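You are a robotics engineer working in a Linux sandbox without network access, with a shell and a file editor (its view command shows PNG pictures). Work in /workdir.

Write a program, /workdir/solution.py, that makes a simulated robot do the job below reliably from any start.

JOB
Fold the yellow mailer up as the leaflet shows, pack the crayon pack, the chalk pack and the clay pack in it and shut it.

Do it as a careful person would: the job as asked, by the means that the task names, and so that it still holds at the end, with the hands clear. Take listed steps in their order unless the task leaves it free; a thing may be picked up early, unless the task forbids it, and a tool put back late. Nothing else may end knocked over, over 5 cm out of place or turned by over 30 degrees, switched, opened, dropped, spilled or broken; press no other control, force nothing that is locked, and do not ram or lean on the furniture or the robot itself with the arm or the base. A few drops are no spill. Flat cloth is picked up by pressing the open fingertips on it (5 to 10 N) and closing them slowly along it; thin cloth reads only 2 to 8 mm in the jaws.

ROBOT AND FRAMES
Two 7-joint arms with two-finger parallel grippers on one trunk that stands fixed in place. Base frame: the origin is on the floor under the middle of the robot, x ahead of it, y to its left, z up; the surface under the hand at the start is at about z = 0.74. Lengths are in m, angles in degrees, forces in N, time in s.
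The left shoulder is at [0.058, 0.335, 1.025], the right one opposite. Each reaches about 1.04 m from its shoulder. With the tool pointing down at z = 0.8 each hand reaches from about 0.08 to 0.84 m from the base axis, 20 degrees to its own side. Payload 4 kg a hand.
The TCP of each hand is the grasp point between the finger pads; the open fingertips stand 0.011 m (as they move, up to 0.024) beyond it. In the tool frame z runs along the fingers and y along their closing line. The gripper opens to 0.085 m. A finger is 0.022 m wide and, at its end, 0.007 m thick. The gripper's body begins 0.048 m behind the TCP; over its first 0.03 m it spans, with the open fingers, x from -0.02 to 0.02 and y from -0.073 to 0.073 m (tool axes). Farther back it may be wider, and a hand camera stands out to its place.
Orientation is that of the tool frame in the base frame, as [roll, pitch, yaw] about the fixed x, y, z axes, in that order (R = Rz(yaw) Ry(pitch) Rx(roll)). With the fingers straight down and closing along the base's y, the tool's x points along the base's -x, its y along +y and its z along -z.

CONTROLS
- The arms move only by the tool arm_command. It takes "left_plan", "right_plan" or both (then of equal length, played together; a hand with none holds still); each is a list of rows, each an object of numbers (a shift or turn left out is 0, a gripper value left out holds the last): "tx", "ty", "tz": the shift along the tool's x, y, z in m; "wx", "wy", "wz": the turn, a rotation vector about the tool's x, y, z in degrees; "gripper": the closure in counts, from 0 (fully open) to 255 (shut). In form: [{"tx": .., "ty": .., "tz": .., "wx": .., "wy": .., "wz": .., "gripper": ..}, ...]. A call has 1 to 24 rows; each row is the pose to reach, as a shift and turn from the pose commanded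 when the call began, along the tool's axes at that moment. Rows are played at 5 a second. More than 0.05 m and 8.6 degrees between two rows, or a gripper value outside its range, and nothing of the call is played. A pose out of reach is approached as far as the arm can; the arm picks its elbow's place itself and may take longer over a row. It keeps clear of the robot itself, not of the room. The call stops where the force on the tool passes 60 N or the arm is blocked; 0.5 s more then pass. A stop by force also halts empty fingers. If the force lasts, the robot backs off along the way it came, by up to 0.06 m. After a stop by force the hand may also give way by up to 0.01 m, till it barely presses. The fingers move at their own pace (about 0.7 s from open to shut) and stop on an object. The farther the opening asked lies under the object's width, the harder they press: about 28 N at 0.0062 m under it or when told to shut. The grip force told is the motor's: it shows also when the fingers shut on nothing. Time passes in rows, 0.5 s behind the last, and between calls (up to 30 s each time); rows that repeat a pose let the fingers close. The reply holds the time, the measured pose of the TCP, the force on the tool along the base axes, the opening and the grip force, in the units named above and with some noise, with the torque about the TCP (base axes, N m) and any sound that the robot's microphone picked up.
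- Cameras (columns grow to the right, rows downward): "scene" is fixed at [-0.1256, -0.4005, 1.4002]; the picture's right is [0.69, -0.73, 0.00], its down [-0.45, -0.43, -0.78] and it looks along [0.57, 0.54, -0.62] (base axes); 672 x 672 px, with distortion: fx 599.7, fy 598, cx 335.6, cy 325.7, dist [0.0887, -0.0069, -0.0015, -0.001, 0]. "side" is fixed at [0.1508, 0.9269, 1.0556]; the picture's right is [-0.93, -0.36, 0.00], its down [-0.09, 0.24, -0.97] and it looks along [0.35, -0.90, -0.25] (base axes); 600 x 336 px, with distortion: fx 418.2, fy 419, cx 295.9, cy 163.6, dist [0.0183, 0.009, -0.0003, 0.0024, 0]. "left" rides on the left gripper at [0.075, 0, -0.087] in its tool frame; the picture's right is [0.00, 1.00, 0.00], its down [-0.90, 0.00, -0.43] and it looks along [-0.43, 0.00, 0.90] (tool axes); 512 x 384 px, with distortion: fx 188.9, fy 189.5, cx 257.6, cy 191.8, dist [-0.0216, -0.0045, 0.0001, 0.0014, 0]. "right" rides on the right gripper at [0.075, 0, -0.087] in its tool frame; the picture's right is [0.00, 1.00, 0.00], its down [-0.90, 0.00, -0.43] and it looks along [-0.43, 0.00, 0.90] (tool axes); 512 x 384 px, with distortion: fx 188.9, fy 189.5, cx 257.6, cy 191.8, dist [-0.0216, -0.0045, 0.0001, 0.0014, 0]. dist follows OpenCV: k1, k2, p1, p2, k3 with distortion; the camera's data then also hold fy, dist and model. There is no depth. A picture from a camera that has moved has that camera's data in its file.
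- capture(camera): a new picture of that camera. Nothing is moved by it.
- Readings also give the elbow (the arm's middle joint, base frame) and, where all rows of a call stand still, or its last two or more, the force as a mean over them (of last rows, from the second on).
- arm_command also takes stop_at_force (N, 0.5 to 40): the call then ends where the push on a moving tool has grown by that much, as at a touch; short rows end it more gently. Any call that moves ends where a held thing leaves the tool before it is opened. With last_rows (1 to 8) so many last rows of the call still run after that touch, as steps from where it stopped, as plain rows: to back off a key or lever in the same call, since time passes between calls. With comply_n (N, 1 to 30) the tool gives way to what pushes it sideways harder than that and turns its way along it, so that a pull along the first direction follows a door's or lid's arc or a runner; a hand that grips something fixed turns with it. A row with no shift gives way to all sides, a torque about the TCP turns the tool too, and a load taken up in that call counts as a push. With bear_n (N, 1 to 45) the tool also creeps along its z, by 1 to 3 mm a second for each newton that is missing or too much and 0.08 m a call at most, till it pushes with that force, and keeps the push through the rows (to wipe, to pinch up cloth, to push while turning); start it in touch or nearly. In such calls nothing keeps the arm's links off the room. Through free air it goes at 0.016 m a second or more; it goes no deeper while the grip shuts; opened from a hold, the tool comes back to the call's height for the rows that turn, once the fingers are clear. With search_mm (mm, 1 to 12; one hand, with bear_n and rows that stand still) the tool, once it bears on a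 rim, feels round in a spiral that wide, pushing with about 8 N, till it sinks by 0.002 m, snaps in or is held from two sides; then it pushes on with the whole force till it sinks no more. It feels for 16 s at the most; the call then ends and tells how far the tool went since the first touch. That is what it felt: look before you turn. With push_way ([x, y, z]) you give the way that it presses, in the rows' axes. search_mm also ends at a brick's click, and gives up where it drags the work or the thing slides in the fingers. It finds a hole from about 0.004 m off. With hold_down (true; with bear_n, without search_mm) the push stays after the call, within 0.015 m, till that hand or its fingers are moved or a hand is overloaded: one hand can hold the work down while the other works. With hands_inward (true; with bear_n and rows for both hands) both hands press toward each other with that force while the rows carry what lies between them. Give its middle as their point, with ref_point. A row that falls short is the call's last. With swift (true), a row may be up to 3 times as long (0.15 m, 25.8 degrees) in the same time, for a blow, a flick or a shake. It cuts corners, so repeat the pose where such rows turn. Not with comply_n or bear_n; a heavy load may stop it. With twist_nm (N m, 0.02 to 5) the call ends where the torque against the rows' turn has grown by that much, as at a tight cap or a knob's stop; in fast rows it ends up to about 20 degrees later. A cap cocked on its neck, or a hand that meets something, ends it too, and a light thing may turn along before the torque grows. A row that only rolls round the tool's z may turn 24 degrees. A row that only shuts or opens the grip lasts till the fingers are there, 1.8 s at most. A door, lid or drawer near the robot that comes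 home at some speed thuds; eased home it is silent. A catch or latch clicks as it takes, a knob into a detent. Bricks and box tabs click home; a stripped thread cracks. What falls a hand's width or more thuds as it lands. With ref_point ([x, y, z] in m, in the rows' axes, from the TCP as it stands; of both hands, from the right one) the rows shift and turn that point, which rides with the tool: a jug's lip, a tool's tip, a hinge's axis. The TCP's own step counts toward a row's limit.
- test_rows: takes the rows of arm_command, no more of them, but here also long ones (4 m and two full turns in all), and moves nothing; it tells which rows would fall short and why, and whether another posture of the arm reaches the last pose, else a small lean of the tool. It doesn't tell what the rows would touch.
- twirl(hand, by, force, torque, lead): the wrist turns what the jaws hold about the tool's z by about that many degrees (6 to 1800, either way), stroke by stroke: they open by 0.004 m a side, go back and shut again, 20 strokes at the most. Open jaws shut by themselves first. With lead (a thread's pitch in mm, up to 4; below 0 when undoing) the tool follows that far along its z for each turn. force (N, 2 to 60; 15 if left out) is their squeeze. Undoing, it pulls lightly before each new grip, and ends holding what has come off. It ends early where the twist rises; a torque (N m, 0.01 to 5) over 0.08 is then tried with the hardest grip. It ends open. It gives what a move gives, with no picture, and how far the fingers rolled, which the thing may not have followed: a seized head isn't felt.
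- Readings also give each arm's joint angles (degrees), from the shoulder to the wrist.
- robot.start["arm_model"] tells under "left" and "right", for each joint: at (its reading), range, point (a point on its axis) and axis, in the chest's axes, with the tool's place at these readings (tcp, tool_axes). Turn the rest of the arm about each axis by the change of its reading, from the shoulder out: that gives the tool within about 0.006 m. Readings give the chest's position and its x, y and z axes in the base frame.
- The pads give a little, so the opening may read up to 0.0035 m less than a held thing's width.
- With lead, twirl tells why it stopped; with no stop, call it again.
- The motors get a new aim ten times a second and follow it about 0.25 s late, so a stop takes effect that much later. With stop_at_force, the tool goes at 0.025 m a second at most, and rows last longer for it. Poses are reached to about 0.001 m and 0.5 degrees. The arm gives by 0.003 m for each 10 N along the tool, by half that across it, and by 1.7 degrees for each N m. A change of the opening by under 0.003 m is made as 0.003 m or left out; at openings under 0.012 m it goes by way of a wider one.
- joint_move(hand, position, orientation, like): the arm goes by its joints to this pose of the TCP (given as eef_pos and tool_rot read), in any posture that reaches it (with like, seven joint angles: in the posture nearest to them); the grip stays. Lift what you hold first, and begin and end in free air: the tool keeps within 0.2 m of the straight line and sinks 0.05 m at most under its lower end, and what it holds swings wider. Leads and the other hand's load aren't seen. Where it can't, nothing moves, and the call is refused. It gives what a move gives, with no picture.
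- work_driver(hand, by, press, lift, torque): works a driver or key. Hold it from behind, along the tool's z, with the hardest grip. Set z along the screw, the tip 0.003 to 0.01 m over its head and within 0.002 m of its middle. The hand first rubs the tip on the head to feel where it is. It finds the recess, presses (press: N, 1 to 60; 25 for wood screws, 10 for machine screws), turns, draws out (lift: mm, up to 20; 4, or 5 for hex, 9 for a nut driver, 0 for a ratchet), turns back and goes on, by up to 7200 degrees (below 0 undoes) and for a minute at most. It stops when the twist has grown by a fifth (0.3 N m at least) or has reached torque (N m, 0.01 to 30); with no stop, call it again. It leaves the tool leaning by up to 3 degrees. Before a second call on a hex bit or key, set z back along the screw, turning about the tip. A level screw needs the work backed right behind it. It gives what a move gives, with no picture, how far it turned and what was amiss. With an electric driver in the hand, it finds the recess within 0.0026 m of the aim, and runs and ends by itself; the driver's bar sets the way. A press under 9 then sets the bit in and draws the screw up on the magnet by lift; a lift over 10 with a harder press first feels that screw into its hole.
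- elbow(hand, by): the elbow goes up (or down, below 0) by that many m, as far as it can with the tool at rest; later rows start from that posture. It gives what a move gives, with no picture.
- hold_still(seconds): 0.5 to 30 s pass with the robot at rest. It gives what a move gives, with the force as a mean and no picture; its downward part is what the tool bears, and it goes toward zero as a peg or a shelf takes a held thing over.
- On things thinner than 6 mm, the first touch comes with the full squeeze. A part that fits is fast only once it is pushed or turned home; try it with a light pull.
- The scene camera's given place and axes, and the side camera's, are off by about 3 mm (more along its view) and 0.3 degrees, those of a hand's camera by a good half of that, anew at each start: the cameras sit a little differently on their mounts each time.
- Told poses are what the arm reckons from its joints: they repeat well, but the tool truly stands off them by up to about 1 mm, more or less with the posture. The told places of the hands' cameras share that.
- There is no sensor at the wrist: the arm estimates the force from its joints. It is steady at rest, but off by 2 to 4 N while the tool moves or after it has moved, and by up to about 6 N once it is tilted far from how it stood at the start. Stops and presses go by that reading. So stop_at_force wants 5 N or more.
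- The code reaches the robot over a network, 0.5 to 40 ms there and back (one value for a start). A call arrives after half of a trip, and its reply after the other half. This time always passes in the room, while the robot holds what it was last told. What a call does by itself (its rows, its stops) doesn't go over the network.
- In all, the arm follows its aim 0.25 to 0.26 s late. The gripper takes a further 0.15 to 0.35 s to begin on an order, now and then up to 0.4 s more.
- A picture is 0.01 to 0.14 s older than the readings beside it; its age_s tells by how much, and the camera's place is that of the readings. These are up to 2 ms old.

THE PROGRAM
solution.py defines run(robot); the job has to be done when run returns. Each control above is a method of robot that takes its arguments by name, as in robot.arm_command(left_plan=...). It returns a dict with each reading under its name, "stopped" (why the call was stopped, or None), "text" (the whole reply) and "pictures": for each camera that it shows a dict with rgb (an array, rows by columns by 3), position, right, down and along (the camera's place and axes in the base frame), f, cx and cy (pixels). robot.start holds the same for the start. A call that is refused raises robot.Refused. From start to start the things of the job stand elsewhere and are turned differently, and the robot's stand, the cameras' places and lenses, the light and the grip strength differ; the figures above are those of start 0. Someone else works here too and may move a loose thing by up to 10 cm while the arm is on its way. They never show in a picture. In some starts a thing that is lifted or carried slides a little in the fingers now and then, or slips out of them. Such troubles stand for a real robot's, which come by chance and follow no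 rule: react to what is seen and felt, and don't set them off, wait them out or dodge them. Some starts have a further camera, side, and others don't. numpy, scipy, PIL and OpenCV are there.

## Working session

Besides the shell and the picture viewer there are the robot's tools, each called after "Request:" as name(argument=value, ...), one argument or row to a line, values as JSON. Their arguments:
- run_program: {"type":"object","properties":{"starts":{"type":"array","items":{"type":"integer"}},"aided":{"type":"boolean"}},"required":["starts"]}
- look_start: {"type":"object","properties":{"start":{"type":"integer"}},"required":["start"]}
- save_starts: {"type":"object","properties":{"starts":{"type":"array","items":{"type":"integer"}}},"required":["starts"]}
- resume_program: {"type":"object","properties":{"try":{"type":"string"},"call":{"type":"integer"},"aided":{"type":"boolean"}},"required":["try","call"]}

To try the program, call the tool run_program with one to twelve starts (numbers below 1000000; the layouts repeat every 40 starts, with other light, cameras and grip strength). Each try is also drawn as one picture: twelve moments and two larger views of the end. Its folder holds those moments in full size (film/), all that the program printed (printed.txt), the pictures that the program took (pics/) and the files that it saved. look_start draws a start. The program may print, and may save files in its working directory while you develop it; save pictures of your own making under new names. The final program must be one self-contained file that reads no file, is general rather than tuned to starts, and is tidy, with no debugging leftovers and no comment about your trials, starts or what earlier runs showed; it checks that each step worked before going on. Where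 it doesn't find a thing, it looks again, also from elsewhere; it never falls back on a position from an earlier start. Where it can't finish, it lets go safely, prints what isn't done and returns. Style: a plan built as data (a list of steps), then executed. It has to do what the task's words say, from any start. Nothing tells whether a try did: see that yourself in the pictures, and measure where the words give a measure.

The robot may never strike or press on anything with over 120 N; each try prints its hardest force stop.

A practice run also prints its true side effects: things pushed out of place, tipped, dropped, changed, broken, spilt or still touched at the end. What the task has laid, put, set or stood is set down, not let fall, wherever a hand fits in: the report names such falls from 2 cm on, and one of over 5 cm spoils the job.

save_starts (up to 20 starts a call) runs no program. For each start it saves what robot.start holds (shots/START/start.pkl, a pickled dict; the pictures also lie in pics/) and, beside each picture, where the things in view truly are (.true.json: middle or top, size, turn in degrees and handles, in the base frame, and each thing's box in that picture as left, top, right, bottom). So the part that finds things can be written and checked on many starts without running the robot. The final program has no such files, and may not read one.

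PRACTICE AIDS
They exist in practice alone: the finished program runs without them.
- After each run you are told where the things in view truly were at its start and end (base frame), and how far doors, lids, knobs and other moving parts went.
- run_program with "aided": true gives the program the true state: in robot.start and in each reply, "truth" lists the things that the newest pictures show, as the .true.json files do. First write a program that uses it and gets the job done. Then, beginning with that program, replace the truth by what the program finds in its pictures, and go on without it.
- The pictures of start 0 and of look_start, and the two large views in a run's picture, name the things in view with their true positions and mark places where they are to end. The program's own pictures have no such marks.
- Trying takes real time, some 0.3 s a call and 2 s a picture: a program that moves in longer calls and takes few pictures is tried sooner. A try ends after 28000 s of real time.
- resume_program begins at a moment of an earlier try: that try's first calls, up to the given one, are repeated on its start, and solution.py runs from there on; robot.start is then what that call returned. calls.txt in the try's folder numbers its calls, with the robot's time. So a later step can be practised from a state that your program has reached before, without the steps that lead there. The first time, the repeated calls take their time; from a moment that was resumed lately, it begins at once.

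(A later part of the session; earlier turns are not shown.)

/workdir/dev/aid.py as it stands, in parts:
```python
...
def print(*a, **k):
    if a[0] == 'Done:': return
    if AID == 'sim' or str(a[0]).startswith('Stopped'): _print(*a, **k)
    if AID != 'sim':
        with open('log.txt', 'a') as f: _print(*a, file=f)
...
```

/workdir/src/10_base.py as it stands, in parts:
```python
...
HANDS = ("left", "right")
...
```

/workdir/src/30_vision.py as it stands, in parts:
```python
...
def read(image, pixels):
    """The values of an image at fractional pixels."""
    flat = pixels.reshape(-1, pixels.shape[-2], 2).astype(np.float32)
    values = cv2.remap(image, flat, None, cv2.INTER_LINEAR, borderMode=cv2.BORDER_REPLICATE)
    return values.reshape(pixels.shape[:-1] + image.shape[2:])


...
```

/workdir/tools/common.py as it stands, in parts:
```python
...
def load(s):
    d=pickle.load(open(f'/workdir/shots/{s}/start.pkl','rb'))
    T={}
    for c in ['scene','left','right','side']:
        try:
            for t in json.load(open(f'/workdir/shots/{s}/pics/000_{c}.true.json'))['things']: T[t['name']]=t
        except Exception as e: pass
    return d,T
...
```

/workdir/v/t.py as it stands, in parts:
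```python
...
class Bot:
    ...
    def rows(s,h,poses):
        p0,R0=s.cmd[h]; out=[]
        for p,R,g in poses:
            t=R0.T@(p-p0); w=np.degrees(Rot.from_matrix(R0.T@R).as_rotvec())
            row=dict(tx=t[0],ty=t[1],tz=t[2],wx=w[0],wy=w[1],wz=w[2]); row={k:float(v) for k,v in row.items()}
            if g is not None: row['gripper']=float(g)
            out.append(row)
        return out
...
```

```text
truly, parts that move: yellow mailer left lid wing turns from 90 (shut) to 0 (open) degrees: 0 at the start, 0 to 172 on the way, 93.6 at the end; yellow mailer left back ear turns from 90 (shut) to 0 (open) degrees: 0 at the start, -15.6 to 172 on the way, 89.4 at the end; yellow mailer lid turns from 90 (shut) to 0 (open) degrees: -0 at the start, -12.5 to 91.5 on the way, 91.5 at the end; yellow mailer back wall turns from 90 (shut) to 0 (open) degrees: -0 at the start, -0 to 144.8 on the way, 91.3 at the end; yellow mailer tuck flap turns from 90 (shut) to 0 (open) degrees: -0 at the start, -0 to 122.7 on the way, 88.1 at the end; yellow mailer left outer wall turns from 90 (shut) to 0 (open) degrees: -0 at the start, -0.1 to 90.4 on the way, 89.6 at the end; yellow mailer left wall top turns from 90 (shut) to 0 (open) degrees: -0 at the start, -0 to 110 on the way, 94.5 at the end; yellow mailer left inner wall turns from 90 (shut) to 0 (open) degrees: -0 at the start, -0.1 to 110.4 on the way, 84.8 at the end

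start 47: the program ran to its end; ended at 722 s after 478 calls; force stops 0; side effects: none; picture: runs/063_start47/film.png
truly, at the start (base frame, m): yellow mailer middle [0.344, 0.182, 0.741], turned -56.0 degrees; crayon pack middle [0.287, -0.154, 0.753], turned -90.0 degrees; yellow mailer inside top [0.348, 0.185, 0.743], turned -56.0 degrees; chalk pack middle [0.367, -0.159, 0.753], turned -99.0 degrees; clay pack middle [0.447, -0.165, 0.753], turned -91.0 degrees; yellow mailer right lid wing middle [0.531, 0.185, 0.741], turned to 0.0 degrees (shut 90.0, open 0.0); yellow mailer lid middle [0.473, 0.27, 0.741], turned to -0.0 degrees (shut 90.0, open 0.0); yellow mailer tuck flap middle [0.533, 0.312, 0.741], turned to -0.0 degrees (shut 90.0, open 0.0); yellow mailer right back ear middle [0.471, 0.134, 0.741], turned to 0.0 degrees (shut 90.0, open 0.0); yellow mailer back wall middle [0.409, 0.227, 0.741], turned to -0.0 degrees (shut 90.0, open 0.0); mailer leaflet middle [0.742, 0.126, 0.873], turned -76.0 degrees; yellow mailer left lid wing middle [0.414, 0.355, 0.741], turned to 0.0 degrees (shut 90.0, open 0.0); yellow mailer right outer wall middle [0.414, 0.081, 0.741], turned to -0.0 degrees (shut 90.0, open 0.0); yellow mailer left back ear middle [0.345, 0.318, 0.741], turned to 0.0 degrees (shut 90.0, open 0.0); green plug middle [0.477, -0.327, 0.746], turned -90.0 degrees; yellow mailer right wall top middle [0.432, 0.054, 0.741], turned to -0.0 degrees (shut 90.0, open 0.0)
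truly, at the end (base frame, m): yellow mailer middle [0.451, 0.137, 0.741], turned -96.0 degrees; crayon pack middle [0.452, 0.192, 0.751], turned -5.0 degrees; yellow mailer inside top [0.455, 0.136, 0.743], turned -96.0 degrees; chalk pack middle [0.444, 0.09, 0.751], turned -7.0 degrees; clay pack middle [0.448, 0.14, 0.751], turned -6.0 degrees; yellow mailer left wall top middle [0.461, 0.227, 0.8], turned to 94.3 degrees (shut 90.0, open 0.0); yellow mailer right wall top middle [0.441, 0.047, 0.8], turned to 94.0 degrees (shut 90.0, open 0.0); yellow mailer left lid wing middle [0.461, 0.217, 0.777], turned to 93.8 degrees (shut 90.0, open 0.0); yellow mailer left outer wall middle [0.461, 0.23, 0.771], turned to 89.6 degrees (shut 90.0, open 0.0); yellow mailer right lid wing middle [0.443, 0.056, 0.777], turned to 93.1 degrees (shut 90.0, open 0.0); yellow mailer left front ear middle [0.433, 0.23, 0.77], turned to 89.4 degrees (shut 90.0, open 0.0); yellow mailer left inner wall middle [0.46, 0.223, 0.771], turned to 85.0 degrees (shut 90.0, open 0.0); yellow mailer right outer wall middle [0.44, 0.044, 0.771], turned to 89.6 degrees (shut 90.0, open 0.0); yellow mailer right inner wall middle [0.441, 0.051, 0.771], turned to 85.3 degrees (shut 90.0, open 0.0); yellow mailer right front ear middle [0.413, 0.05, 0.77], turned to 89.4 degrees (shut 90.0, open 0.0); yellow mailer left back ear middle [0.488, 0.223, 0.769], turned to 89.4 degrees (shut 90.0, open 0.0)
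truly, parts that move: yellow mailer right lid wing turns from 90 (shut) to 0 (open) degrees: 0 at the start, 0 to 172 on the way, 93.1 at the end; yellow mailer lid turns from 90 (shut) to 0 (open) degrees: -0 at the start, -13.1 to 91.5 on the way, 91.5 at the end; yellow mailer tuck flap turns from 90 (shut) to 0 (open) degrees: -0 at the start, -0 to 127.4 on the way, 88.1 at the end; yellow mailer right back ear turns from 90 (shut) to 0 (open) degrees: 0 at the start, -15.7 to 172 on the way, 89.4 at the end; yellow mailer back wall turns from 90 (shut) to 0 (open) degrees: -0 at the start, -0 to 144.8 on the way, 91.3 at the end; yellow mailer left lid wing turns from 90 (shut) to 0 (open) degrees: 0 at the start, 0 to 172 on the way, 93.8 at the end; yellow mailer right outer wall turns from 90 (shut) to 0 (open) degrees: -0 at the start, -0.1 to 96.1 on the way, 89.6 at the end; yellow mailer left back ear turns from 90 (shut) to 0 (open) degrees: 0 at the start, -15.6 to 172 on the way, 89.4 at the end

start 49: the program ran to its end; ended at 691 s after 448 calls; force stops 0; side effects: none; picture: runs/063_start49/film.png
truly, at the start (base frame, m): yellow mailer middle [0.391, 0.214, 0.741], turned -124.0 degrees; crayon pack middle [0.373, -0.167, 0.753], turned -78.0 degrees; yellow mailer inside top [0.394, 0.212, 0.743], turned -124.0 degrees; chalk pack middle [0.453, -0.155, 0.753], turned -87.0 degrees; clay pack middle [0.532, -0.144, 0.753], turned -79.0 degrees; art goods tray middle [0.453, -0.155, 0.747], turned -82.0 degrees; yellow mailer left back ear middle [0.517, 0.264, 0.741], turned to 0.0 degrees (shut 90.0, open 0.0); yellow mailer left lid wing middle [0.578, 0.213, 0.741], turned to 0.0 degrees (shut 90.0, open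 0.0); yellow mailer left outer wall middle [0.46, 0.316, 0.741], turned to -0.0 degrees (shut 90.0, open 0.0); yellow mailer left wall top middle [0.478, 0.344, 0.741], turned to -0.0 degrees (shut 90.0, open 0.0); yellow mailer left inner wall middle [0.496, 0.37, 0.741], turned to -0.0 degrees (shut 90.0, open 0.0); green plug middle [0.527, -0.327, 0.746], turned -90.0 degrees; yellow mailer back wall middle [0.456, 0.17, 0.741], turned to -0.0 degrees (shut 90.0, open 0.0); yellow mailer lid middle [0.52, 0.128, 0.741], turned to -0.0 degrees (shut 90.0, open 0.0); mailer leaflet middle [0.778, 0.201, 0.873], turned -94.0 degrees; green plug middle [0.527, -0.353, 0.746], turned -90.0 degrees
truly, at the end (base frame, m): yellow mailer middle [0.46, 0.137, 0.741], turned -95.0 degrees; crayon pack middle [0.463, 0.193, 0.751], turned -4.0 degrees; yellow mailer inside top [0.464, 0.137, 0.743], turned -95.0 degrees; chalk pack middle [0.456, 0.091, 0.751], turned 0.0 degrees; clay pack middle [0.457, 0.141, 0.751], turned -4.0 degrees; yellow mailer left wall top middle [0.468, 0.227, 0.8], turned to 94.2 degrees (shut 90.0, open 0.0); yellow mailer right wall top middle [0.452, 0.048, 0.8], turned to 93.9 degrees (shut 90.0, open 0.0); yellow mailer left lid wing middle [0.469, 0.218, 0.777], turned to 93.7 degrees (shut 90.0, open 0.0); yellow mailer right lid wing middle [0.454, 0.057, 0.777], turned to 93.1 degrees (shut 90.0, open 0.0); yellow mailer left outer wall middle [0.469, 0.231, 0.771], turned to 89.6 degrees (shut 90.0, open 0.0); yellow mailer left front ear middle [0.44, 0.23, 0.77], turned to 89.4 degrees (shut 90.0, open 0.0); yellow mailer left inner wall middle [0.468, 0.224, 0.771], turned to 85.1 degrees (shut 90.0, open 0.0); yellow mailer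 right outer wall middle [0.452, 0.044, 0.771], turned to 89.6 degrees (shut 90.0, open 0.0); yellow mailer right front ear middle [0.424, 0.05, 0.77], turned to 89.4 degrees (shut 90.0, open 0.0); yellow mailer right inner wall middle [0.453, 0.051, 0.771], turned to 85.4 degrees (shut 90.0, open 0.0); yellow mailer left back ear middle [0.495, 0.225, 0.769], turned to 89.4 degrees (shut 90.0, open 0.0)
truly, parts that move: yellow mailer left back ear turns from 90 (shut) to 0 (open) degrees: 0 at the start, -15.5 to 172 on the way, 89.4 at the end; yellow mailer left lid wing turns from 90 (shut) to 0 (open) degrees: 0 at the start, 0 to 172 on the way, 93.7 at the end; yellow mailer left outer wall turns from 90 (shut) to 0 (open) degrees: -0 at the start, -0.1 to 90.4 on the way, 89.6 at the end; yellow mailer left wall top turns from 90 (shut) to 0 (open) degrees: -0 at the start, -0 to 110.9 on the way, 94.2 at the end; yellow mailer left inner wall turns from 90 (shut) to 0 (open) degrees: -0 at the start, -0.1 to 105.7 on the way, 85.1 at the end; yellow mailer back wall turns from 90 (shut) to 0 (open) degrees: -0 at the start, -0 to 144.8 on the way, 91.3 at the end; yellow mailer lid turns from 90 (shut) to 0 (open) degrees: -0 at the start, -12.5 to 91.5 on the way, 91.5 at the end; yellow mailer left front ear turns from 90 (shut) to 0 (open) degrees: -0 at the start, -22.7 to 172 on the way, 89.4 at the end

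start 50: the program ran to its end; ended at 719 s after 476 calls; force stops 0; side effects: none; picture: runs/063_start50/film.png
truly, at the start (base frame, m): yellow mailer middle [0.401, 0.163, 0.741], turned -117.0 degrees; crayon pack middle [0.406, -0.168, 0.753], turned -82.0 degrees; yellow mailer inside top [0.405, 0.161, 0.743], turned -117.0 degrees; chalk pack middle [0.486, -0.163, 0.753], turned -91.0 degrees; clay pack middle [0.566, -0.158, 0.753], turned -83.0 degrees; art goods tray middle [0.486, -0.163, 0.747], turned -86.0 degrees; green plug middle [0.577, -0.327, 0.746], turned -90.0 degrees; green plug middle [0.577, -0.353, 0.746], turned -90.0 degrees; yellow mailer left outer wall middle [0.457, 0.272, 0.741], turned to -0.0 degrees (shut 90.0, open 0.0); yellow mailer left back ear middle [0.52, 0.227, 0.741], turned to 0.0 degrees (shut 90.0, open 0.0); yellow mailer left wall top middle [0.472, 0.302, 0.741], turned to -0.0 degrees (shut 90.0, open 0.0); yellow mailer right lid wing middle [0.493, 0.0, 0.741], turned to 0.0 degrees (shut 90.0, open 0.0); blue plug middle [0.577, -0.387, 0.746], turned -90.0 degrees; yellow mailer left inner wall middle [0.486, 0.33, 0.741], turned to -0.0 degrees (shut 90.0, open 0.0); yellow mailer left front ear middle [0.383, 0.297, 0.741], turned to -0.0 degrees (shut 90.0, open 0.0); yellow mailer left lid wing middle [0.587, 0.185, 0.741], turned to 0.0 degrees (shut 90.0, open 0.0)
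truly, at the end (base frame, m): yellow mailer middle [0.455, 0.137, 0.741], turned -96.0 degrees; crayon pack middle [0.46, 0.187, 0.751], turned -6.0 degrees; yellow mailer inside top [0.459, 0.137, 0.743], turned -96.0 degrees; chalk pack middle [0.454, 0.088, 0.751], turned 1.0 degrees; clay pack middle [0.454, 0.137, 0.751], turned -7.0 degrees; yellow mailer left wall top middle [0.464, 0.227, 0.8], turned to 94.3 degrees (shut 90.0, open 0.0); yellow mailer right wall top middle [0.446, 0.047, 0.8], turned to 94.0 degrees (shut 90.0, open 0.0); yellow mailer left lid wing middle [0.465, 0.217, 0.777], turned to 93.7 degrees (shut 90.0, open 0.0); yellow mailer right lid wing middle [0.448, 0.057, 0.777], turned to 93.4 degrees (shut 90.0, open 0.0); yellow mailer left outer wall middle [0.465, 0.23, 0.771], turned to 89.6 degrees (shut 90.0, open 0.0); yellow mailer left inner wall middle [0.464, 0.223, 0.771], turned to 85.0 degrees (shut 90.0, open 0.0); yellow mailer left front ear middle [0.436, 0.23, 0.77], turned to 89.4 degrees (shut 90.0, open 0.0); yellow mailer right outer wall middle [0.445, 0.044, 0.771], turned to 89.6 degrees (shut 90.0, open 0.0); yellow mailer right inner wall middle [0.446, 0.051, 0.771], turned to 85.3 degrees (shut 90.0, open 0.0); yellow mailer right front ear middle [0.418, 0.05, 0.77], turned to 89.4 degrees (shut 90.0, open 0.0); yellow mailer left back ear middle [0.491, 0.224, 0.769], turned to 89.4 degrees (shut 90.0, open 0.0)
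truly, parts that move: yellow mailer left outer wall turns from 90 (shut) to 0 (open) degrees: -0 at the start, -0.1 to 90.4 on the way, 89.6 at the end; yellow mailer left back ear turns from 90 (shut) to 0 (open) degrees: 0 at the start, -16.1 to 172 on the way, 89.4 at the end; yellow mailer left wall top turns from 90 (shut) to 0 (open) degrees: -0 at the start, -0 to 111.7 on the way, 94.3 at the end; yellow mailer right lid wing turns from 90 (shut) to 0 (open) degrees: 0 at the start, 0 to 172 on the way, 93.4 at the end; yellow mailer left inner wall turns from 90 (shut) to 0 (open) degrees: -0 at the start, -0.1 to 109.9 on the way, 85 at the end; yellow mailer left front ear turns from 90 (shut) to 0 (open) degrees: -0 at the start, -24.4 to 172 on the way, 89.4 at the end; yellow mailer left lid wing turns from 90 (shut) to 0 (open) degrees: 0 at the start, 0 to 172 on the way, 93.7 at the end; yellow mailer back wall turns from 90 (shut) to 0 (open) degrees: -0 at the start, -0 to 144.9 on the way, 91.3 at the end

start 51: the program ran to its end; ended at 711 s after 474 calls; force stops 0; side effects: kit box lid is still touched; kit box flap is still touched; picture: runs/063_start51/film.png
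truly, at the start (base frame, m): yellow mailer middle [0.4, 0.11, 0.741], turned -116.0 degrees; crayon pack middle [0.414, -0.206, 0.753], turned -94.0 degrees; yellow mailer inside top [0.403, 0.109, 0.743], turned -116.0 degrees; chalk pack middle [0.493, -0.217, 0.753], turned -103.0 degrees; clay pack middle [0.572, -0.229, 0.753], turned -95.0 degrees; yellow mailer left back ear middle [0.518, 0.177, 0.741], turned to 0.0 degrees (shut 90.0, open 0.0); yellow mailer left lid wing middle [0.585, 0.136, 0.741], turned to 0.0 degrees (shut 90.0, open 0.0); yellow mailer back wall middle [0.471, 0.076, 0.741], turned to -0.0 degrees (shut 90.0, open 0.0); yellow mailer lid middle [0.54, 0.043, 0.741], turned to -0.0 degrees (shut 90.0, open 0.0); yellow mailer left outer wall middle [0.454, 0.221, 0.741], turned to -0.0 degrees (shut 90.0, open 0.0); yellow mailer left wall top middle [0.468, 0.251, 0.741], turned to -0.0 degrees (shut 90.0, open 0.0); yellow mailer tuck flap middle [0.606, 0.011, 0.741], turned to -0.0 degrees (shut 90.0, open 0.0); yellow mailer left inner wall middle [0.482, 0.279, 0.741], turned to -0.0 degrees (shut 90.0, open 0.0); art goods tray middle [0.493, -0.217, 0.747], turned -98.0 degrees; yellow mailer left front ear middle [0.379, 0.244, 0.741], turned to -0.0 degrees (shut 90.0, open 0.0); yellow mailer right lid wing middle [0.494, -0.05, 0.741], turned to 0.0 degrees (shut 90.0, open 0.0)
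truly, at the end (base frame, m): yellow mailer middle [0.462, 0.136, 0.741], turned -95.0 degrees; crayon pack middle [0.465, 0.193, 0.751], turned -4.0 degrees; yellow mailer inside top [0.466, 0.136, 0.743], turned -95.0 degrees; chalk pack middle [0.456, 0.089, 0.751], turned -5.0 degrees; clay pack middle [0.46, 0.142, 0.751], turned -5.0 degrees; yellow mailer tuck flap middle [0.434, 0.139, 0.827], turned to 130.3 degrees (shut 90.0, open 0.0); yellow mailer lid middle [0.47, 0.136, 0.827], turned to 55.4 degrees (shut 90.0, open 0.0); yellow mailer front wall middle [0.413, 0.14, 0.771], turned to 90.2 degrees (shut 90.0, open 0.0); yellow mailer right lid wing middle [0.452, 0.056, 0.809], turned to 93.6 degrees (shut 90.0, open 0.0); yellow mailer left lid wing middle [0.465, 0.217, 0.809], turned to 93.5 degrees (shut 90.0, open 0.0); yellow mailer right wall top middle [0.455, 0.046, 0.8], turned to 93.9 degrees (shut 90.0, open 0.0); yellow mailer left wall top middle [0.47, 0.226, 0.8], turned to 94.4 degrees (shut 90.0, open 0.0); yellow mailer back wall middle [0.51, 0.132, 0.771], turned to 91.3 degrees (shut 90.0, open 0.0); yellow mailer right inner wall middle [0.455, 0.05, 0.771], turned to 85.3 degrees (shut 90.0, open 0.0); yellow mailer right front ear middle [0.427, 0.049, 0.769], turned to 89.4 degrees (shut 90.0, open 0.0); yellow mailer right outer wall middle [0.454, 0.043, 0.771], turned to 89.6 degrees (shut 90.0, open 0.0)
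truly, parts that move: yellow mailer left back ear turns from 90 (shut) to 0 (open) degrees: 0 at the start, -15.4 to 172 on the way, 89.4 at the end; yellow mailer left lid wing turns from 90 (shut) to 0 (open) degrees: 0 at the start, 0 to 172 on the way, 93.5 at the end; yellow mailer back wall turns from 90 (shut) to 0 (open) degrees: -0 at the start, -0 to 144.8 on the way, 91.3 at the end; yellow mailer lid turns from 90 (shut) to 0 (open) degrees: -0 at the start, -12.1 to 56 on the way, 55.4 at the end; yellow mailer left outer wall turns from 90 (shut) to 0 (open) degrees: -0 at the start, -0.1 to 90.4 on the way, 89.6 at the end; yellow mailer left wall top turns from 90 (shut) to 0 (open) degrees: -0 at the start, -0 to 111.1 on the way, 94.4 at the end; yellow mailer tuck flap turns from 90 (shut) to 0 (open) degrees: -0 at the start, -0 to 156.4 on the way, 130.3 at the end; yellow mailer left inner wall turns from 90 (shut) to 0 (open) degrees: -0 at the start, -0.1 to 108.9 on the way, 84.9 at the end
Stopped: the right hand can't reach its place. Not done: shut the lid.

start 52: the program ran to its end; ended at 727 s after 488 calls; force stops 0; side effects: none; picture: runs/063_start52/film.png
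truly, at the start (base frame, m): yellow mailer middle [0.315, 0.249, 0.741], turned -67.0 degrees; crayon pack middle [0.317, -0.128, 0.753], turned -75.0 degrees; yellow mailer inside top [0.319, 0.25, 0.743], turned -67.0 degrees; chalk pack middle [0.395, -0.113, 0.753], turned -84.0 degrees; clay pack middle [0.474, -0.097, 0.753], turned -76.0 degrees; yellow mailer lid middle [0.458, 0.31, 0.741], turned to -0.0 degrees (shut 90.0, open 0.0); yellow mailer right lid wing middle [0.499, 0.215, 0.741], turned to 0.0 degrees (shut 90.0, open 0.0); yellow mailer back wall middle [0.387, 0.28, 0.741], turned to -0.0 degrees (shut 90.0, open 0.0); yellow mailer tuck flap middle [0.525, 0.339, 0.741], turned to -0.0 degrees (shut 90.0, open 0.0); art goods tray middle [0.395, -0.113, 0.747], turned -79.0 degrees; yellow mailer right back ear middle [0.43, 0.177, 0.741], turned to 0.0 degrees (shut 90.0, open 0.0); green plug middle [0.477, -0.277, 0.746], turned -90.0 degrees; yellow mailer left lid wing middle [0.417, 0.405, 0.741], turned to 0.0 degrees (shut 90.0, open 0.0); green lead middle [0.591, -0.29, 0.743]; green plug middle [0.477, -0.303, 0.746], turned -90.0 degrees; yellow mailer left back ear middle [0.342, 0.381, 0.741], turned to 0.0 degrees (shut 90.0, open 0.0)
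truly, at the end (base frame, m): yellow mailer middle [0.421, 0.14, 0.741], turned -95.0 degrees; crayon pack middle [0.425, 0.193, 0.751], turned -5.0 degrees; yellow mailer inside top [0.425, 0.139, 0.743], turned -95.0 degrees; chalk pack middle [0.42, 0.092, 0.751], turned -6.0 degrees; clay pack middle [0.423, 0.142, 0.751], turned -6.0 degrees; yellow mailer left wall top middle [0.43, 0.229, 0.8], turned to 94.6 degrees (shut 90.0, open 0.0); yellow mailer right wall top middle [0.413, 0.05, 0.801], turned to 82.3 degrees (shut 90.0, open 0.0); yellow mailer left lid wing middle [0.43, 0.22, 0.777], turned to 93.6 degrees (shut 90.0, open 0.0); yellow mailer left outer wall middle [0.43, 0.233, 0.771], turned to 89.6 degrees (shut 90.0, open 0.0); yellow mailer right lid wing middle [0.415, 0.059, 0.777], turned to 93.2 degrees (shut 90.0, open 0.0); yellow mailer left inner wall middle [0.429, 0.226, 0.771], turned to 84.6 degrees (shut 90.0, open 0.0); yellow mailer left back ear middle [0.457, 0.227, 0.769], turned to 89.4 degrees (shut 90.0, open 0.0); yellow mailer right outer wall middle [0.412, 0.047, 0.771], turned to 89.6 degrees (shut 90.0, open 0.0); yellow mailer right inner wall middle [0.413, 0.054, 0.773], turned to 97.0 degrees (shut 90.0, open 0.0); yellow mailer right back ear middle [0.44, 0.047, 0.769], turned to 89.4 degrees (shut 90.0, open 0.0); yellow mailer left front ear middle [0.402, 0.232, 0.77], turned to 89.4 degrees (shut 90.0, open 0.0)
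truly, parts that move: yellow mailer lid turns from 90 (shut) to 0 (open) degrees: -0 at the start, -13 to 91.5 on the way, 91.5 at the end; yellow mailer right lid wing turns from 90 (shut) to 0 (open) degrees: 0 at the start, 0 to 172 on the way, 93.2 at the end; yellow mailer back wall turns from 90 (shut) to 0 (open) degrees: -0 at the start, -0 to 145.1 on the way, 91.2 at the end; yellow mailer tuck flap turns from 90 (shut) to 0 (open) degrees: -0 at the start, -0 to 127.8 on the way, 88.1 at the end; yellow mailer right back ear turns from 90 (shut) to 0 (open) degrees: 0 at the start, -16.6 to 172 on the way, 89.4 at the end; yellow mailer left lid wing turns from 90 (shut) to 0 (open) degrees: 0 at the start, 0 to 172 on the way, 93.6 at the end; yellow mailer left back ear turns from 90 (shut) to 0 (open) degrees: 0 at the start, -16.5 to 172 on the way, 89.4 at the end; yellow mailer right inner wall turns from 90 (shut) to 0 (open) degrees: -0 at the start, -5.5 to 108.9 on the way, 97 at the end

start 53: the program ran to its end; ended at 705 s after 467 calls; force stops 0; side effects: kit box flap is still touched; picture: runs/063_start53/film.png
truly, at the start (base frame, m): yellow mailer middle [0.412, 0.083, 0.741], turned -73.0 degrees; crayon pack middle [0.406, -0.277, 0.753], turned -77.0 degrees; yellow mailer inside top [0.416, 0.084, 0.743], turned -73.0 degrees; chalk pack middle [0.485, -0.265, 0.753], turned -86.0 degrees; clay pack middle [0.564, -0.252, 0.753], turned -78.0 degrees; yellow mailer lid middle [0.561, 0.128, 0.741], turned to -0.0 degrees (shut 90.0, open 0.0); yellow mailer back wall middle [0.488, 0.106, 0.741], turned to -0.0 degrees (shut 90.0, open 0.0); art goods tray middle [0.485, -0.265, 0.747], turned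 -81.0 degrees; yellow mailer left lid wing middle [0.531, 0.227, 0.741], turned to 0.0 degrees (shut 90.0, open 0.0); yellow mailer tuck flap middle [0.631, 0.149, 0.741], turned to -0.0 degrees (shut 90.0, open 0.0); yellow mailer left back ear middle [0.454, 0.212, 0.741], turned to 0.0 degrees (shut 90.0, open 0.0); yellow mailer right lid wing middle [0.591, 0.029, 0.741], turned to 0.0 degrees (shut 90.0, open 0.0); yellow mailer right back ear middle [0.518, -0.001, 0.741], turned to 0.0 degrees (shut 90.0, open 0.0); yellow mailer left outer wall middle [0.377, 0.201, 0.741], turned to -0.0 degrees (shut 90.0, open 0.0); yellow mailer right outer wall middle [0.448, -0.035, 0.741], turned to -0.0 degrees (shut 90.0, open 0.0); yellow mailer right inner wall middle [0.467, -0.097, 0.741], turned to -0.0 degrees (shut 90.0, open 0.0)
truly, at the end (base frame, m): yellow mailer middle [0.468, 0.136, 0.741], turned -92.0 degrees; crayon pack middle [0.469, 0.19, 0.751], turned -2.0 degrees; yellow mailer inside top [0.472, 0.135, 0.743], turned -92.0 degrees; chalk pack middle [0.466, 0.088, 0.751], turned -3.0 degrees; clay pack middle [0.467, 0.139, 0.751], turned -2.0 degrees; yellow mailer tuck flap middle [0.42, 0.137, 0.844], turned to 72.4 degrees (shut 90.0, open 0.0); yellow mailer lid middle [0.479, 0.135, 0.83], turned to 50.9 degrees (shut 90.0, open 0.0); yellow mailer right lid wing middle [0.463, 0.055, 0.813], turned to 93.6 degrees (shut 90.0, open 0.0); yellow mailer front wall middle [0.419, 0.137, 0.771], turned to 90.2 degrees (shut 90.0, open 0.0); yellow mailer left lid wing middle [0.468, 0.216, 0.813], turned to 93.8 degrees (shut 90.0, open 0.0); yellow mailer right wall top middle [0.465, 0.045, 0.8], turned to 93.9 degrees (shut 90.0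, open 0.0); yellow mailer left wall top middle [0.471, 0.226, 0.8], turned to 94.5 degrees (shut 90.0, open 0.0); yellow mailer right front ear middle [0.437, 0.047, 0.769], turned to 89.4 degrees (shut 90.0, open 0.0); yellow mailer right inner wall middle [0.465, 0.049, 0.771], turned to 85.4 degrees (shut 90.0, open 0.0); yellow mailer back wall middle [0.517, 0.134, 0.771], turned to 91.2 degrees (shut 90.0, open 0.0); yellow mailer right outer wall middle [0.465, 0.042, 0.771], turned to 89.6 degrees (shut 90.0, open 0.0)
truly, parts that move: yellow mailer lid turns from 90 (shut) to 0 (open) degrees: -0 at the start, -13.4 to 53.2 on the way, 50.9 at the end; yellow mailer back wall turns from 90 (shut) to 0 (open) degrees: -0 at the start, -0 to 144.8 on the way, 91.2 at the end; yellow mailer left lid wing turns from 90 (shut) to 0 (open) degrees: 0 at the start, 0 to 172 on the way, 93.8 at the end; yellow mailer tuck flap turns from 90 (shut) to 0 (open) degrees: -0 at the start, -0 to 119.7 on the way, 72.4 at the end; yellow mailer left back ear turns from 90 (shut) to 0 (open) degrees: 0 at the start, -15.6 to 172 on the way, 89.4 at the end; yellow mailer right lid wing turns from 90 (shut) to 0 (open) degrees: 0 at the start, 0 to 172 on the way, 93.6 at the end; yellow mailer right back ear turns from 90 (shut) to 0 (open) degrees: 0 at the start, -15.7 to 172 on the way, 89.4 at the end; yellow mailer left outer wall turns from 90 (shut) to 0 (open) degrees: -0 at the start, -0.1 to 90.5 on the way, 89.6 at the end
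Stopped: the right hand can't reach its place. Not done: shut the lid.

start 54: the program ran to its end; ended at 691 s after 448 calls; force stops 0; side effects: none; picture: runs/063_start54/film.png
truly, at the start (base frame, m): yellow mailer middle [0.358, 0.163, 0.741], turned -75.0 degrees; crayon pack middle [0.372, -0.209, 0.753], turned -78.0 degrees; yellow mailer inside top [0.362, 0.164, 0.743], turned -75.0 degrees; chalk pack middle [0.451, -0.197, 0.753], turned -87.0 degrees; clay pack middle [0.53, -0.185, 0.753], turned -79.0 degrees; yellow mailer lid middle [0.508, 0.202, 0.741], turned to -0.0 degrees (shut 90.0, open 0.0); yellow mailer back wall middle [0.434, 0.183, 0.741], turned to -0.0 degrees (shut 90.0, open 0.0); yellow mailer tuck flap middle [0.579, 0.221, 0.741], turned to -0.0 degrees (shut 90.0, open 0.0); yellow mailer right lid wing middle [0.534, 0.102, 0.741], turned to 0.0 degrees (shut 90.0, open 0.0); yellow mailer left lid wing middle [0.482, 0.302, 0.741], turned to 0.0 degrees (shut 90.0, open 0.0); yellow mailer right back ear middle [0.46, 0.075, 0.741], turned to 0.0 degrees (shut 90.0, open 0.0); yellow mailer left back ear middle [0.404, 0.29, 0.741], turned to 0.0 degrees (shut 90.0, open 0.0); yellow mailer right outer wall middle [0.389, 0.044, 0.741], turned to -0.0 degrees (shut 90.0, open 0.0); art goods tray middle [0.451, -0.197, 0.747], turned -82.0 degrees; yellow mailer left outer wall middle [0.327, 0.282, 0.741], turned to -0.0 degrees (shut 90.0, open 0.0); yellow mailer right wall top middle [0.397, 0.012, 0.741], turned to -0.0 degrees (shut 90.0, open 0.0)
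truly, at the end (base frame, m): yellow mailer middle [0.454, 0.139, 0.741], turned -96.0 degrees; crayon pack middle [0.457, 0.194, 0.751], turned -5.0 degrees; yellow mailer inside top [0.458, 0.139, 0.743], turned -96.0 degrees; chalk pack middle [0.447, 0.092, 0.751], turned -7.0 degrees; clay pack middle [0.452, 0.141, 0.751], turned -5.0 degrees; yellow mailer left wall top middle [0.463, 0.229, 0.8], turned to 94.0 degrees (shut 90.0, open 0.0); yellow mailer right wall top middle [0.444, 0.049, 0.8], turned to 93.9 degrees (shut 90.0, open 0.0); yellow mailer left lid wing middle [0.463, 0.219, 0.777], turned to 93.7 degrees (shut 90.0, open 0.0); yellow mailer right lid wing middle [0.447, 0.058, 0.777], turned to 93.3 degrees (shut 90.0, open 0.0); yellow mailer left outer wall middle [0.463, 0.232, 0.771], turned to 89.6 degrees (shut 90.0, open 0.0); yellow mailer left inner wall middle [0.462, 0.225, 0.771], turned to 85.3 degrees (shut 90.0, open 0.0); yellow mailer left front ear middle [0.435, 0.231, 0.77], turned to 89.4 degrees (shut 90.0, open 0.0); yellow mailer right outer wall middle [0.444, 0.046, 0.771], turned to 89.6 degrees (shut 90.0, open 0.0); yellow mailer right inner wall middle [0.445, 0.053, 0.771], turned to 85.4 degrees (shut 90.0, open 0.0); yellow mailer right front ear middle [0.416, 0.052, 0.77], turned to 89.4 degrees (shut 90.0, open 0.0); yellow mailer left back ear middle [0.49, 0.226, 0.769], turned to 89.4 degrees (shut 90.0, open 0.0)
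truly, parts that move: yellow mailer lid turns from 90 (shut) to 0 (open) degrees: -0 at the start, -13 to 91.5 on the way, 91.5 at the end; yellow mailer back wall turns from 90 (shut) to 0 (open) degrees: -0 at the start, -0 to 144.8 on the way, 91.3 at the end; yellow mailer tuck flap turns from 90 (shut) to 0 (open) degrees: -0 at the start, -0 to 124.1 on the way, 88.1 at the end; yellow mailer right lid wing turns from 90 (shut) to 0 (open) degrees: 0 at the start, 0 to 172 on the way, 93.3 at the end; yellow mailer left lid wing turns from 90 (shut) to 0 (open) degrees: 0 at the start, 0 to 172 on the way, 93.7 at the end; yellow mailer right back ear turns from 90 (shut) to 0 (open) degrees: 0 at the start, -15.8 to 172 on the way, 89.4 at the end; yellow mailer left back ear turns from 90 (shut) to 0 (open) degrees: 0 at the start, -15.7 to 172 on the way, 89.4 at the end; yellow mailer right outer wall turns from 90 (shut) to 0 (open) degrees: -0 at the start, -0.1 to 97.1 on the way, 89.6 at the end
```

```bash
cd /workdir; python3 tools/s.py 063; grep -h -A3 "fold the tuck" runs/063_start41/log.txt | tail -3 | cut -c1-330
```

```text
== 41 end 450 682s fold tuck flap lid=0 tuck=62 err2.0  [-48 1 11 -3 0] [49 -1 11 -0 0] [2 -2 11 -0 0]
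    fold tuck flap: right hand cant reach its place; shut lid: right hand cant reach its place; While letting go: right hand cant reach its place; While letting go: right hand cant reach its place; While letting go: right hand cant reach its place; While letting go: right hand cant reach its place; Stopped: the right hand can't reach its place. 
== 43 end 464 710s shut lid lid=92 tuck=88 err1.5  [-48 0 11 0 0] [48 1 11 0 0] [1 2 11 0 0]
== 46 end 463 705s shut lid lid=92 tuck=88 err2.8  [-50 -0 11 -1 0] [47 2 11 0 0] [-3 1 11 0 0]
    33 again lay blank straight
== 47 end 478 722s shut lid lid=92 tuck=88 err2.1  [-49 -2 11 1 0] [48 -2 11 -0 0] [-1 -3 11 -0 0]
    33 again lay blank straight; fold tuck flap: right hand cant reach its place
== 49 end 448 691s shut lid lid=92 tuck=88 err1.6  [-50 -1 11 1 0] [46 -1 11 4 0] [-2 -3 11 1 0]
== 50 end 476 719s shut lid lid=92 tuck=88 err1.7  [-49 1 11 0 0] [48 6 11 7 0] [0 -1 11 0 0]
== 51 end 453 681s fold tuck flap lid=1 tuck=55 err1.2  [-50 -1 11 1 0] [47 -3 11 -1 0] [-3 -2 11 -0 0]
    shut lid: right hand cant reach its place; While letting go: right hand cant reach its place; While letting go: right hand cant reach its place; While letting go: right hand cant reach its place; While letting go: right hand cant reach its place; While letting go: right hand cant reach its place; Stopped: the right hand can't reach its place. 
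== 52 end 488 727s shut lid lid=92 tuck=88 err1.7  [-51 -1 11 0 0] [47 3 11 0 0] [-2 1 11 0 0]
    286 again bring mailer back; 302 again bring mailer back; 488 shut lid q0.64 err0.9
== 53 end 446 675s fold tuck flap lid=1 tuck=56 err1.1  [-49 -0 11 1 0] [48 0 11 -1 0] [-1 -1 11 1 0]
    shut lid: right hand cant reach its place; While letting go: right hand cant reach its place; While letting go: right hand cant reach its place; While letting go: right hand cant reach its place; While letting go: right hand cant reach its place; Stopped: the right hand can't reach its place. 
== 54 end 448 691s shut lid lid=92 tuck=88 err1.7  [-50 -0 11 0 0] [48 -2 11 -1 0] [-1 -1 11 0 0]
   [458] right hand out of reach, approached as far as the arm can: row 1 (row 1: the arm would meet the robot's body; short by 0.005 m and 3.0 degrees)
Trouble with 'shut the lid': the right hand can't reach its place
   [463] right hand out of reach, approached as far as the arm can: row 1 (row 1: the arm would meet the robot's body; short by 0.015 m and 0.0 degrees)
```

```bash
cd /workdir; cat > v/p.py <<'E'
exec(open('/workdir/tools/vis.py').read())
import re
for run in ('41','51','53','47','43','50'):
    T=pickle.load(open(f'/workdir/runs/063_start{run}/trace.pkl','rb')); rows=[]
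    for e in T:
        if e['step'] in('fold the tuck flap','shut the lid') and 'right' in e['hands']:
            p,R,o=e['pose']['right']; w=p-312*R[:,2]; rows.append((w[0],'reach' in e['text'],e['n'],e['step'][:4],w.round().astype(int),(1000*np.array(e['elbow']['right'])).astype(int),np.array(e['q']['right']).round().astype(int)))
    bad=[r for r in rows if r[1]][:2]
    for r in bad or [min(rows,key=lambda r:r[0])]: print(run,*r[1:])
E
python3 v/p.py; grep -h "out of reach" runs/063_start{41,47,51,53}/log.txt | sed 's/.*can: //' | cut -c1-110 | head -4
```

```text
41 True 441 fold [ 271  145 1155] [  42  -12 1299] [ 95  48  51  89 167 -41 -56]
41 True 458 shut [ 291  148 1127] [  -6   58 1174] [ 101   68   81   88  124  -57 -115]
51 True 449 fold [ 274  148 1155] [   3   87 1006] [100  92 119  88  96 -90 -16]
51 True 461 shut [ 294  146 1128] [  -2   58 1172] [ 101   69   81   88  123  -58 -115]
53 True 442 fold [ 272  152 1152] [   1   86 1005] [100  92 118  88  96 -89 -17]
53 True 454 shut [ 298  150 1132] [  -3   65 1156] [ 101   71   85   87  120  -63 -114]
47 True 451 fold [ 270  152 1157] [   4   87 1002] [100  92 120  88  96 -91 -16]
43 True 443 fold [ 271  147 1154] [   3   86 1000] [100  93 120  89  95 -90 -16]
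50 False 470 shut [ 201  156 1130] [ 109  -56 1341] [ 81  41  12  92  40  46 -15]
row 18 (row 18: the arm would meet the robot's body; short by 0.004 m and 2.0 degrees)
row 1 (row 1: the arm would meet the robot's body; short by 0.005 m and 3.0 degrees)
row 1 (row 1: the arm would meet the robot's body; short by 0.015 m and 0.0 degrees)
row 1 (row 1: the arm would meet the robot's body; short by 0.017 m and 0.0 degrees)
```

```bash
cd /workdir; cat > v/p.py <<'E'
exec(open('/workdir/tools/vis.py').read())
import sys
for run,a,b in (('53',432,447),('50',452,472)):
    T=pickle.load(open(f'/workdir/runs/063_start{run}/trace.pkl','rb'))
    for e in T:
        if a<=e['n']<=b and 'right' in e['hands']:
            p,R,o=e['pose']['right']; w=p-312*R[:,2]; print(run,e['n'],e['step'][:4],*w.round().astype(int),'|',*(1000*np.array(e['elbow']['right'])).astype(int),'|',*np.array(e['q']['right']).round().astype(int),'R' if 'reach' in e['text'] else '')
S=pickle.load(open('/workdir/shots/34/start.pkl','rb')); print([j['range'] for j in S['arm_model']['right']['joints']] if 'joints' in S['arm_model']['right'] else S['arm_model']['right'].keys())
E
python3 v/p.py
```

```text
53 432 pack 291 149 1163 | 50 -4 1291 | 93 50 54 86 155 -50 -46 
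53 433 pack 422 -16 1365 | 132 -134 1390 | 72 29 53 76 157 -85 -26 
53 436 pack 432 136 1244 | 169 -26 1296 | 72 49 46 62 146 -81 -37 
53 438 pack 410 26 1344 | 129 -110 1378 | 74 32 52 75 155 -84 -31 
53 440 fold 465 133 1287 | 197 -32 1287 | 67 51 49 51 148 -85 -37 
53 441 fold 450 134 1273 | 183 -29 1292 | 69 50 49 56 148 -82 -37 
53 442 fold 272 152 1152 | 1 86 1005 | 100 92 118 88 96 -89 -17 R
53 443 fold 446 103 1358 | 164 2 1261 | 75 55 87 52 120 -109 -24 
53 444 fold 433 -16 1366 | 121 -43 1327 | 80 43 85 75 136 -99 -9 
50 452 fold 467 132 1289 | 320 -146 1299 | 36 50 -34 49 30 85 113 
50 453 fold 452 133 1275 | 317 -150 1304 | 36 49 -34 54 30 82 111 
50 454 fold 266 151 1145 | 226 -96 1333 | 56 43 -18 87 55 56 72 
50 455 fold 440 103 1357 | 296 -176 1336 | 34 43 -36 51 23 93 113 
50 456 fold 424 -16 1366 | 253 -277 1395 | 17 29 -40 73 18 84 119 
50 460 shut 424 -14 1346 | 222 -247 1404 | 29 26 -19 77 8 79 37 
50 461 shut 549 70 1283 | 335 -160 1293 | 33 50 -20 44 5 84 39 
50 462 shut 609 24 1210 | 383 -190 1255 | 24 57 -25 45 -3 82 43 
50 463 shut 583 23 1177 | 378 -196 1266 | 24 55 -26 56 -4 74 44 
50 464 shut 360 142 1164 | 233 -94 1326 | 55 44 -5 78 22 53 14 
50 465 shut 293 147 1128 | 182 -65 1328 | 66 44 4 86 32 44 -1 
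50 466 shut 240 152 1085 | 128 -31 1312 | 78 47 14 92 42 39 -16 
50 467 shut 237 152 1079 | 129 -27 1310 | 78 47 14 92 42 39 -17 
50 468 shut 230 153 1058 | 123 -16 1297 | 80 49 15 93 42 37 -20 
50 469 shut 231 154 1072 | 126 -24 1306 | 79 48 14 92 42 38 -18 
50 470 shut 201 156 1130 | 109 -56 1341 | 81 41 12 92 40 46 -15 
50 471 shut 383 139 1183 | 248 -105 1326 | 51 44 -8 74 14 59 21 
50 472 shut 384 138 1135 | 259 -91 1307 | 51 48 -7 77 15 53 20 
dict_keys(['at', 'range', 'point', 'axis', 'slides', 'tcp', 'tool_axes'])
```

```bash
cd /workdir; cat > v/p.py <<'E'
exec(open('/workdir/tools/vis.py').read())
for f in sorted(glob.glob('/workdir/runs/06[23]*/trace.pkl')):
    T=pickle.load(open(f,'rb')); out=[]
    for h in HANDS:
        for a,e in zip(T[1:],T[2:]):
            if (a['q'][h][5]>0)!=(e['q'][h][5]>0): out.append(f"{h[0]}{e['n']} {e['step'][:22]} {[w for w in e['who'] if w not in('call','play','move','move_both')][-1][:9]} j6 {a['q'][h][5]:.0f}>{e['q'][h][5]:.0f}")
    pk=[e for e in T if 'park' in e['who']]
    print(f.split('/')[-2][-2:],out,'park j3 R',*[int(min(e['q']['right'][2] for e in pk)),int(max(e['q']['right'][2] for e in pk))],'L',int(min(e['q']['left'][2] for e in pk)),int(max(e['q']['left'][2] for e in pk)))
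E
python3 v/p.py
```

```text
26 ['r157 fold the right front e fold_ear j6 36>-24', 'r169 fold the right back ea fold_ear j6 -62>2', 'r171 fold the right back ea fold_ear j6 2>-22'] park j3 R -55 71 L -102 -58
28 ['r177 fold the right back ea fold_ear j6 1>-8', 'r179 fold the right back ea hover j6 -9>87', 'r231 roll the right side ov roll_side j6 35>-10', 'r233 roll the right side ov roll_side j6 -6>16', 'r235 roll the right side ov roll_side j6 26>-3', 'r236 roll the right side ov roll_side j6 -3>5', 'r247 lock the right side lock_side j6 87>-20', 'r249 lock the right side lock_side j6 -24>7'] park j3 R -67 7 L -98 -52
t4 ['r141 fold the back wall up fold_back j6 94>-2', 'r155 fold the back wall up fold_back j6 -14>64', 'r173 fold the right front e fold_ear j6 23>-31', 'r185 fold the right back ea fold_ear j6 -58>16', 'r242 roll the right side ov roll_side j6 37>-10', 'r244 roll the right side ov roll_side j6 -4>21', 'r246 roll the right side ov roll_side j6 32>-1', 'r247 roll the right side ov roll_side j6 -1>5', 'r258 lock the right side lock_side j6 94>-27', 'r260 lock the right side lock_side j6 -28>11'] park j3 R -47 45 L -110 -79
t5 ['r153 fold the right front e fold_ear j6 27>-23', 'r166 fold the right back ea fold_ear j6 -64>1', 'r168 fold the right back ea fold_ear j6 1>-25'] park j3 R -55 72 L -103 -55
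41 ['l29 crease the right inner hold j6 0>-2', 'l42 crease the right inner lift_edge j6 -3>11', 'r140 fold the back wall up fold_back j6 84>-12', 'r154 fold the back wall up fold_back j6 -24>54', 'r172 fold the right front e fold_ear j6 35>-24', 'r184 fold the right back ea fold_ear j6 -63>3', 'r186 fold the right back ea fold_ear j6 2>-24'] park j3 R -54 81 L -107 -65
43 ['r140 fold the back wall up fold_back j6 87>-6', 'r155 fold the back wall up fold_back j6 -17>57', 'r173 fold the right front e fold_ear j6 36>-24', 'r185 fold the right back ea fold_ear j6 -60>3', 'r187 fold the right back ea fold_ear j6 2>-21'] park j3 R -54 94 L -105 -65
46 ['r178 fold the right back ea fold_ear j6 1>-9', 'r180 fold the right back ea hover j6 -9>86', 'r229 roll the right side ov roll_side j6 34>-11', 'r231 roll the right side ov roll_side j6 -7>16', 'r233 roll the right side ov roll_side j6 25>-5', 'r234 roll the right side ov roll_side j6 -5>3', 'r245 lock the right side lock_side j6 86>-22', 'r247 lock the right side lock_side j6 -26>6'] park j3 R -56 12 L -103 -56
47 ['r149 fold the back wall up fold_back j6 86>-4', 'r163 fold the back wall up fold_back j6 -16>56', 'r181 fold the right front e fold_ear j6 34>-24', 'r193 fold the right back ea fold_ear j6 -60>1', 'r195 fold the right back ea fold_ear j6 1>-20'] park j3 R -53 96 L -103 -59
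49 ['r125 fold the back wall up fold_back j6 88>-1', 'r139 fold the back wall up fold_back j6 -12>57', 'r157 fold the right front e fold_ear j6 34>-24', 'r169 fold the right back ea fold_ear j6 -62>2', 'r171 fold the right back ea fold_ear j6 2>-24'] park j3 R -54 94 L -103 -60
50 ['r186 fold the right back ea fold_ear j6 1>-9', 'r188 fold the right back ea hover j6 -9>86', 'r237 roll the right side ov roll_side j6 35>-11', 'r239 roll the right side ov roll_side j6 -7>16', 'r241 roll the right side ov roll_side j6 26>-4', 'r242 roll the right side ov roll_side j6 -4>4', 'r253 lock the right side lock_side j6 87>-21', 'r255 lock the right side lock_side j6 -26>6'] park j3 R -67 11 L -102 -57
51 ['r142 fold the back wall up hold j6 1>-4', 'r156 fold the back wall up fold_back j6 -9>58', 'r174 fold the right front e fold_ear j6 37>-25', 'r186 fold the right back ea fold_ear j6 -62>1', 'r188 fold the right back ea fold_ear j6 1>-23'] park j3 R -55 84 L -103 -56
52 ['l29 crease the right inner hold j6 3>0', 'l43 crease the right inner lift_edge j6 -1>14', 'r142 fold the back wall up fold_back j6 86>-9', 'r157 fold the back wall up fold_back j6 -20>57', 'r191 fold the right back ea fold_ear j6 2>-9', 'r193 fold the right back ea hover j6 -9>88', 'r241 roll the right side ov roll_side j6 34>-14', 'r243 roll the right side ov roll_side j6 -9>16', 'r245 roll the right side ov roll_side j6 27>-5', 'r246 roll the right side ov roll_side j6 -5>2', 'r258 lock the right side lock_side j6 87>-26', 'r260 lock the right side lock_side j6 -29>6'] park j3 R -53 14 L -106 -73
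53 ['r141 fold the back wall up fold_back j6 89>-0', 'r155 fold the back wall up fold_back j6 -11>58', 'r173 fold the right front e fold_ear j6 37>-24', 'r185 fold the right back ea fold_ear j6 -61>2', 'r187 fold the right back ea fold_ear j6 2>-23'] park j3 R -55 86 L -103 -56
54 ['r125 fold the back wall up hold j6 0>-6', 'r138 fold the back wall up fold_back j6 -11>57', 'r156 fold the right front e fold_ear j6 35>-24', 'r168 fold the right back ea fold_ear j6 -63>2', 'r170 fold the right back ea fold_ear j6 1>-25'] park j3 R -53 94 L -103 -57
```

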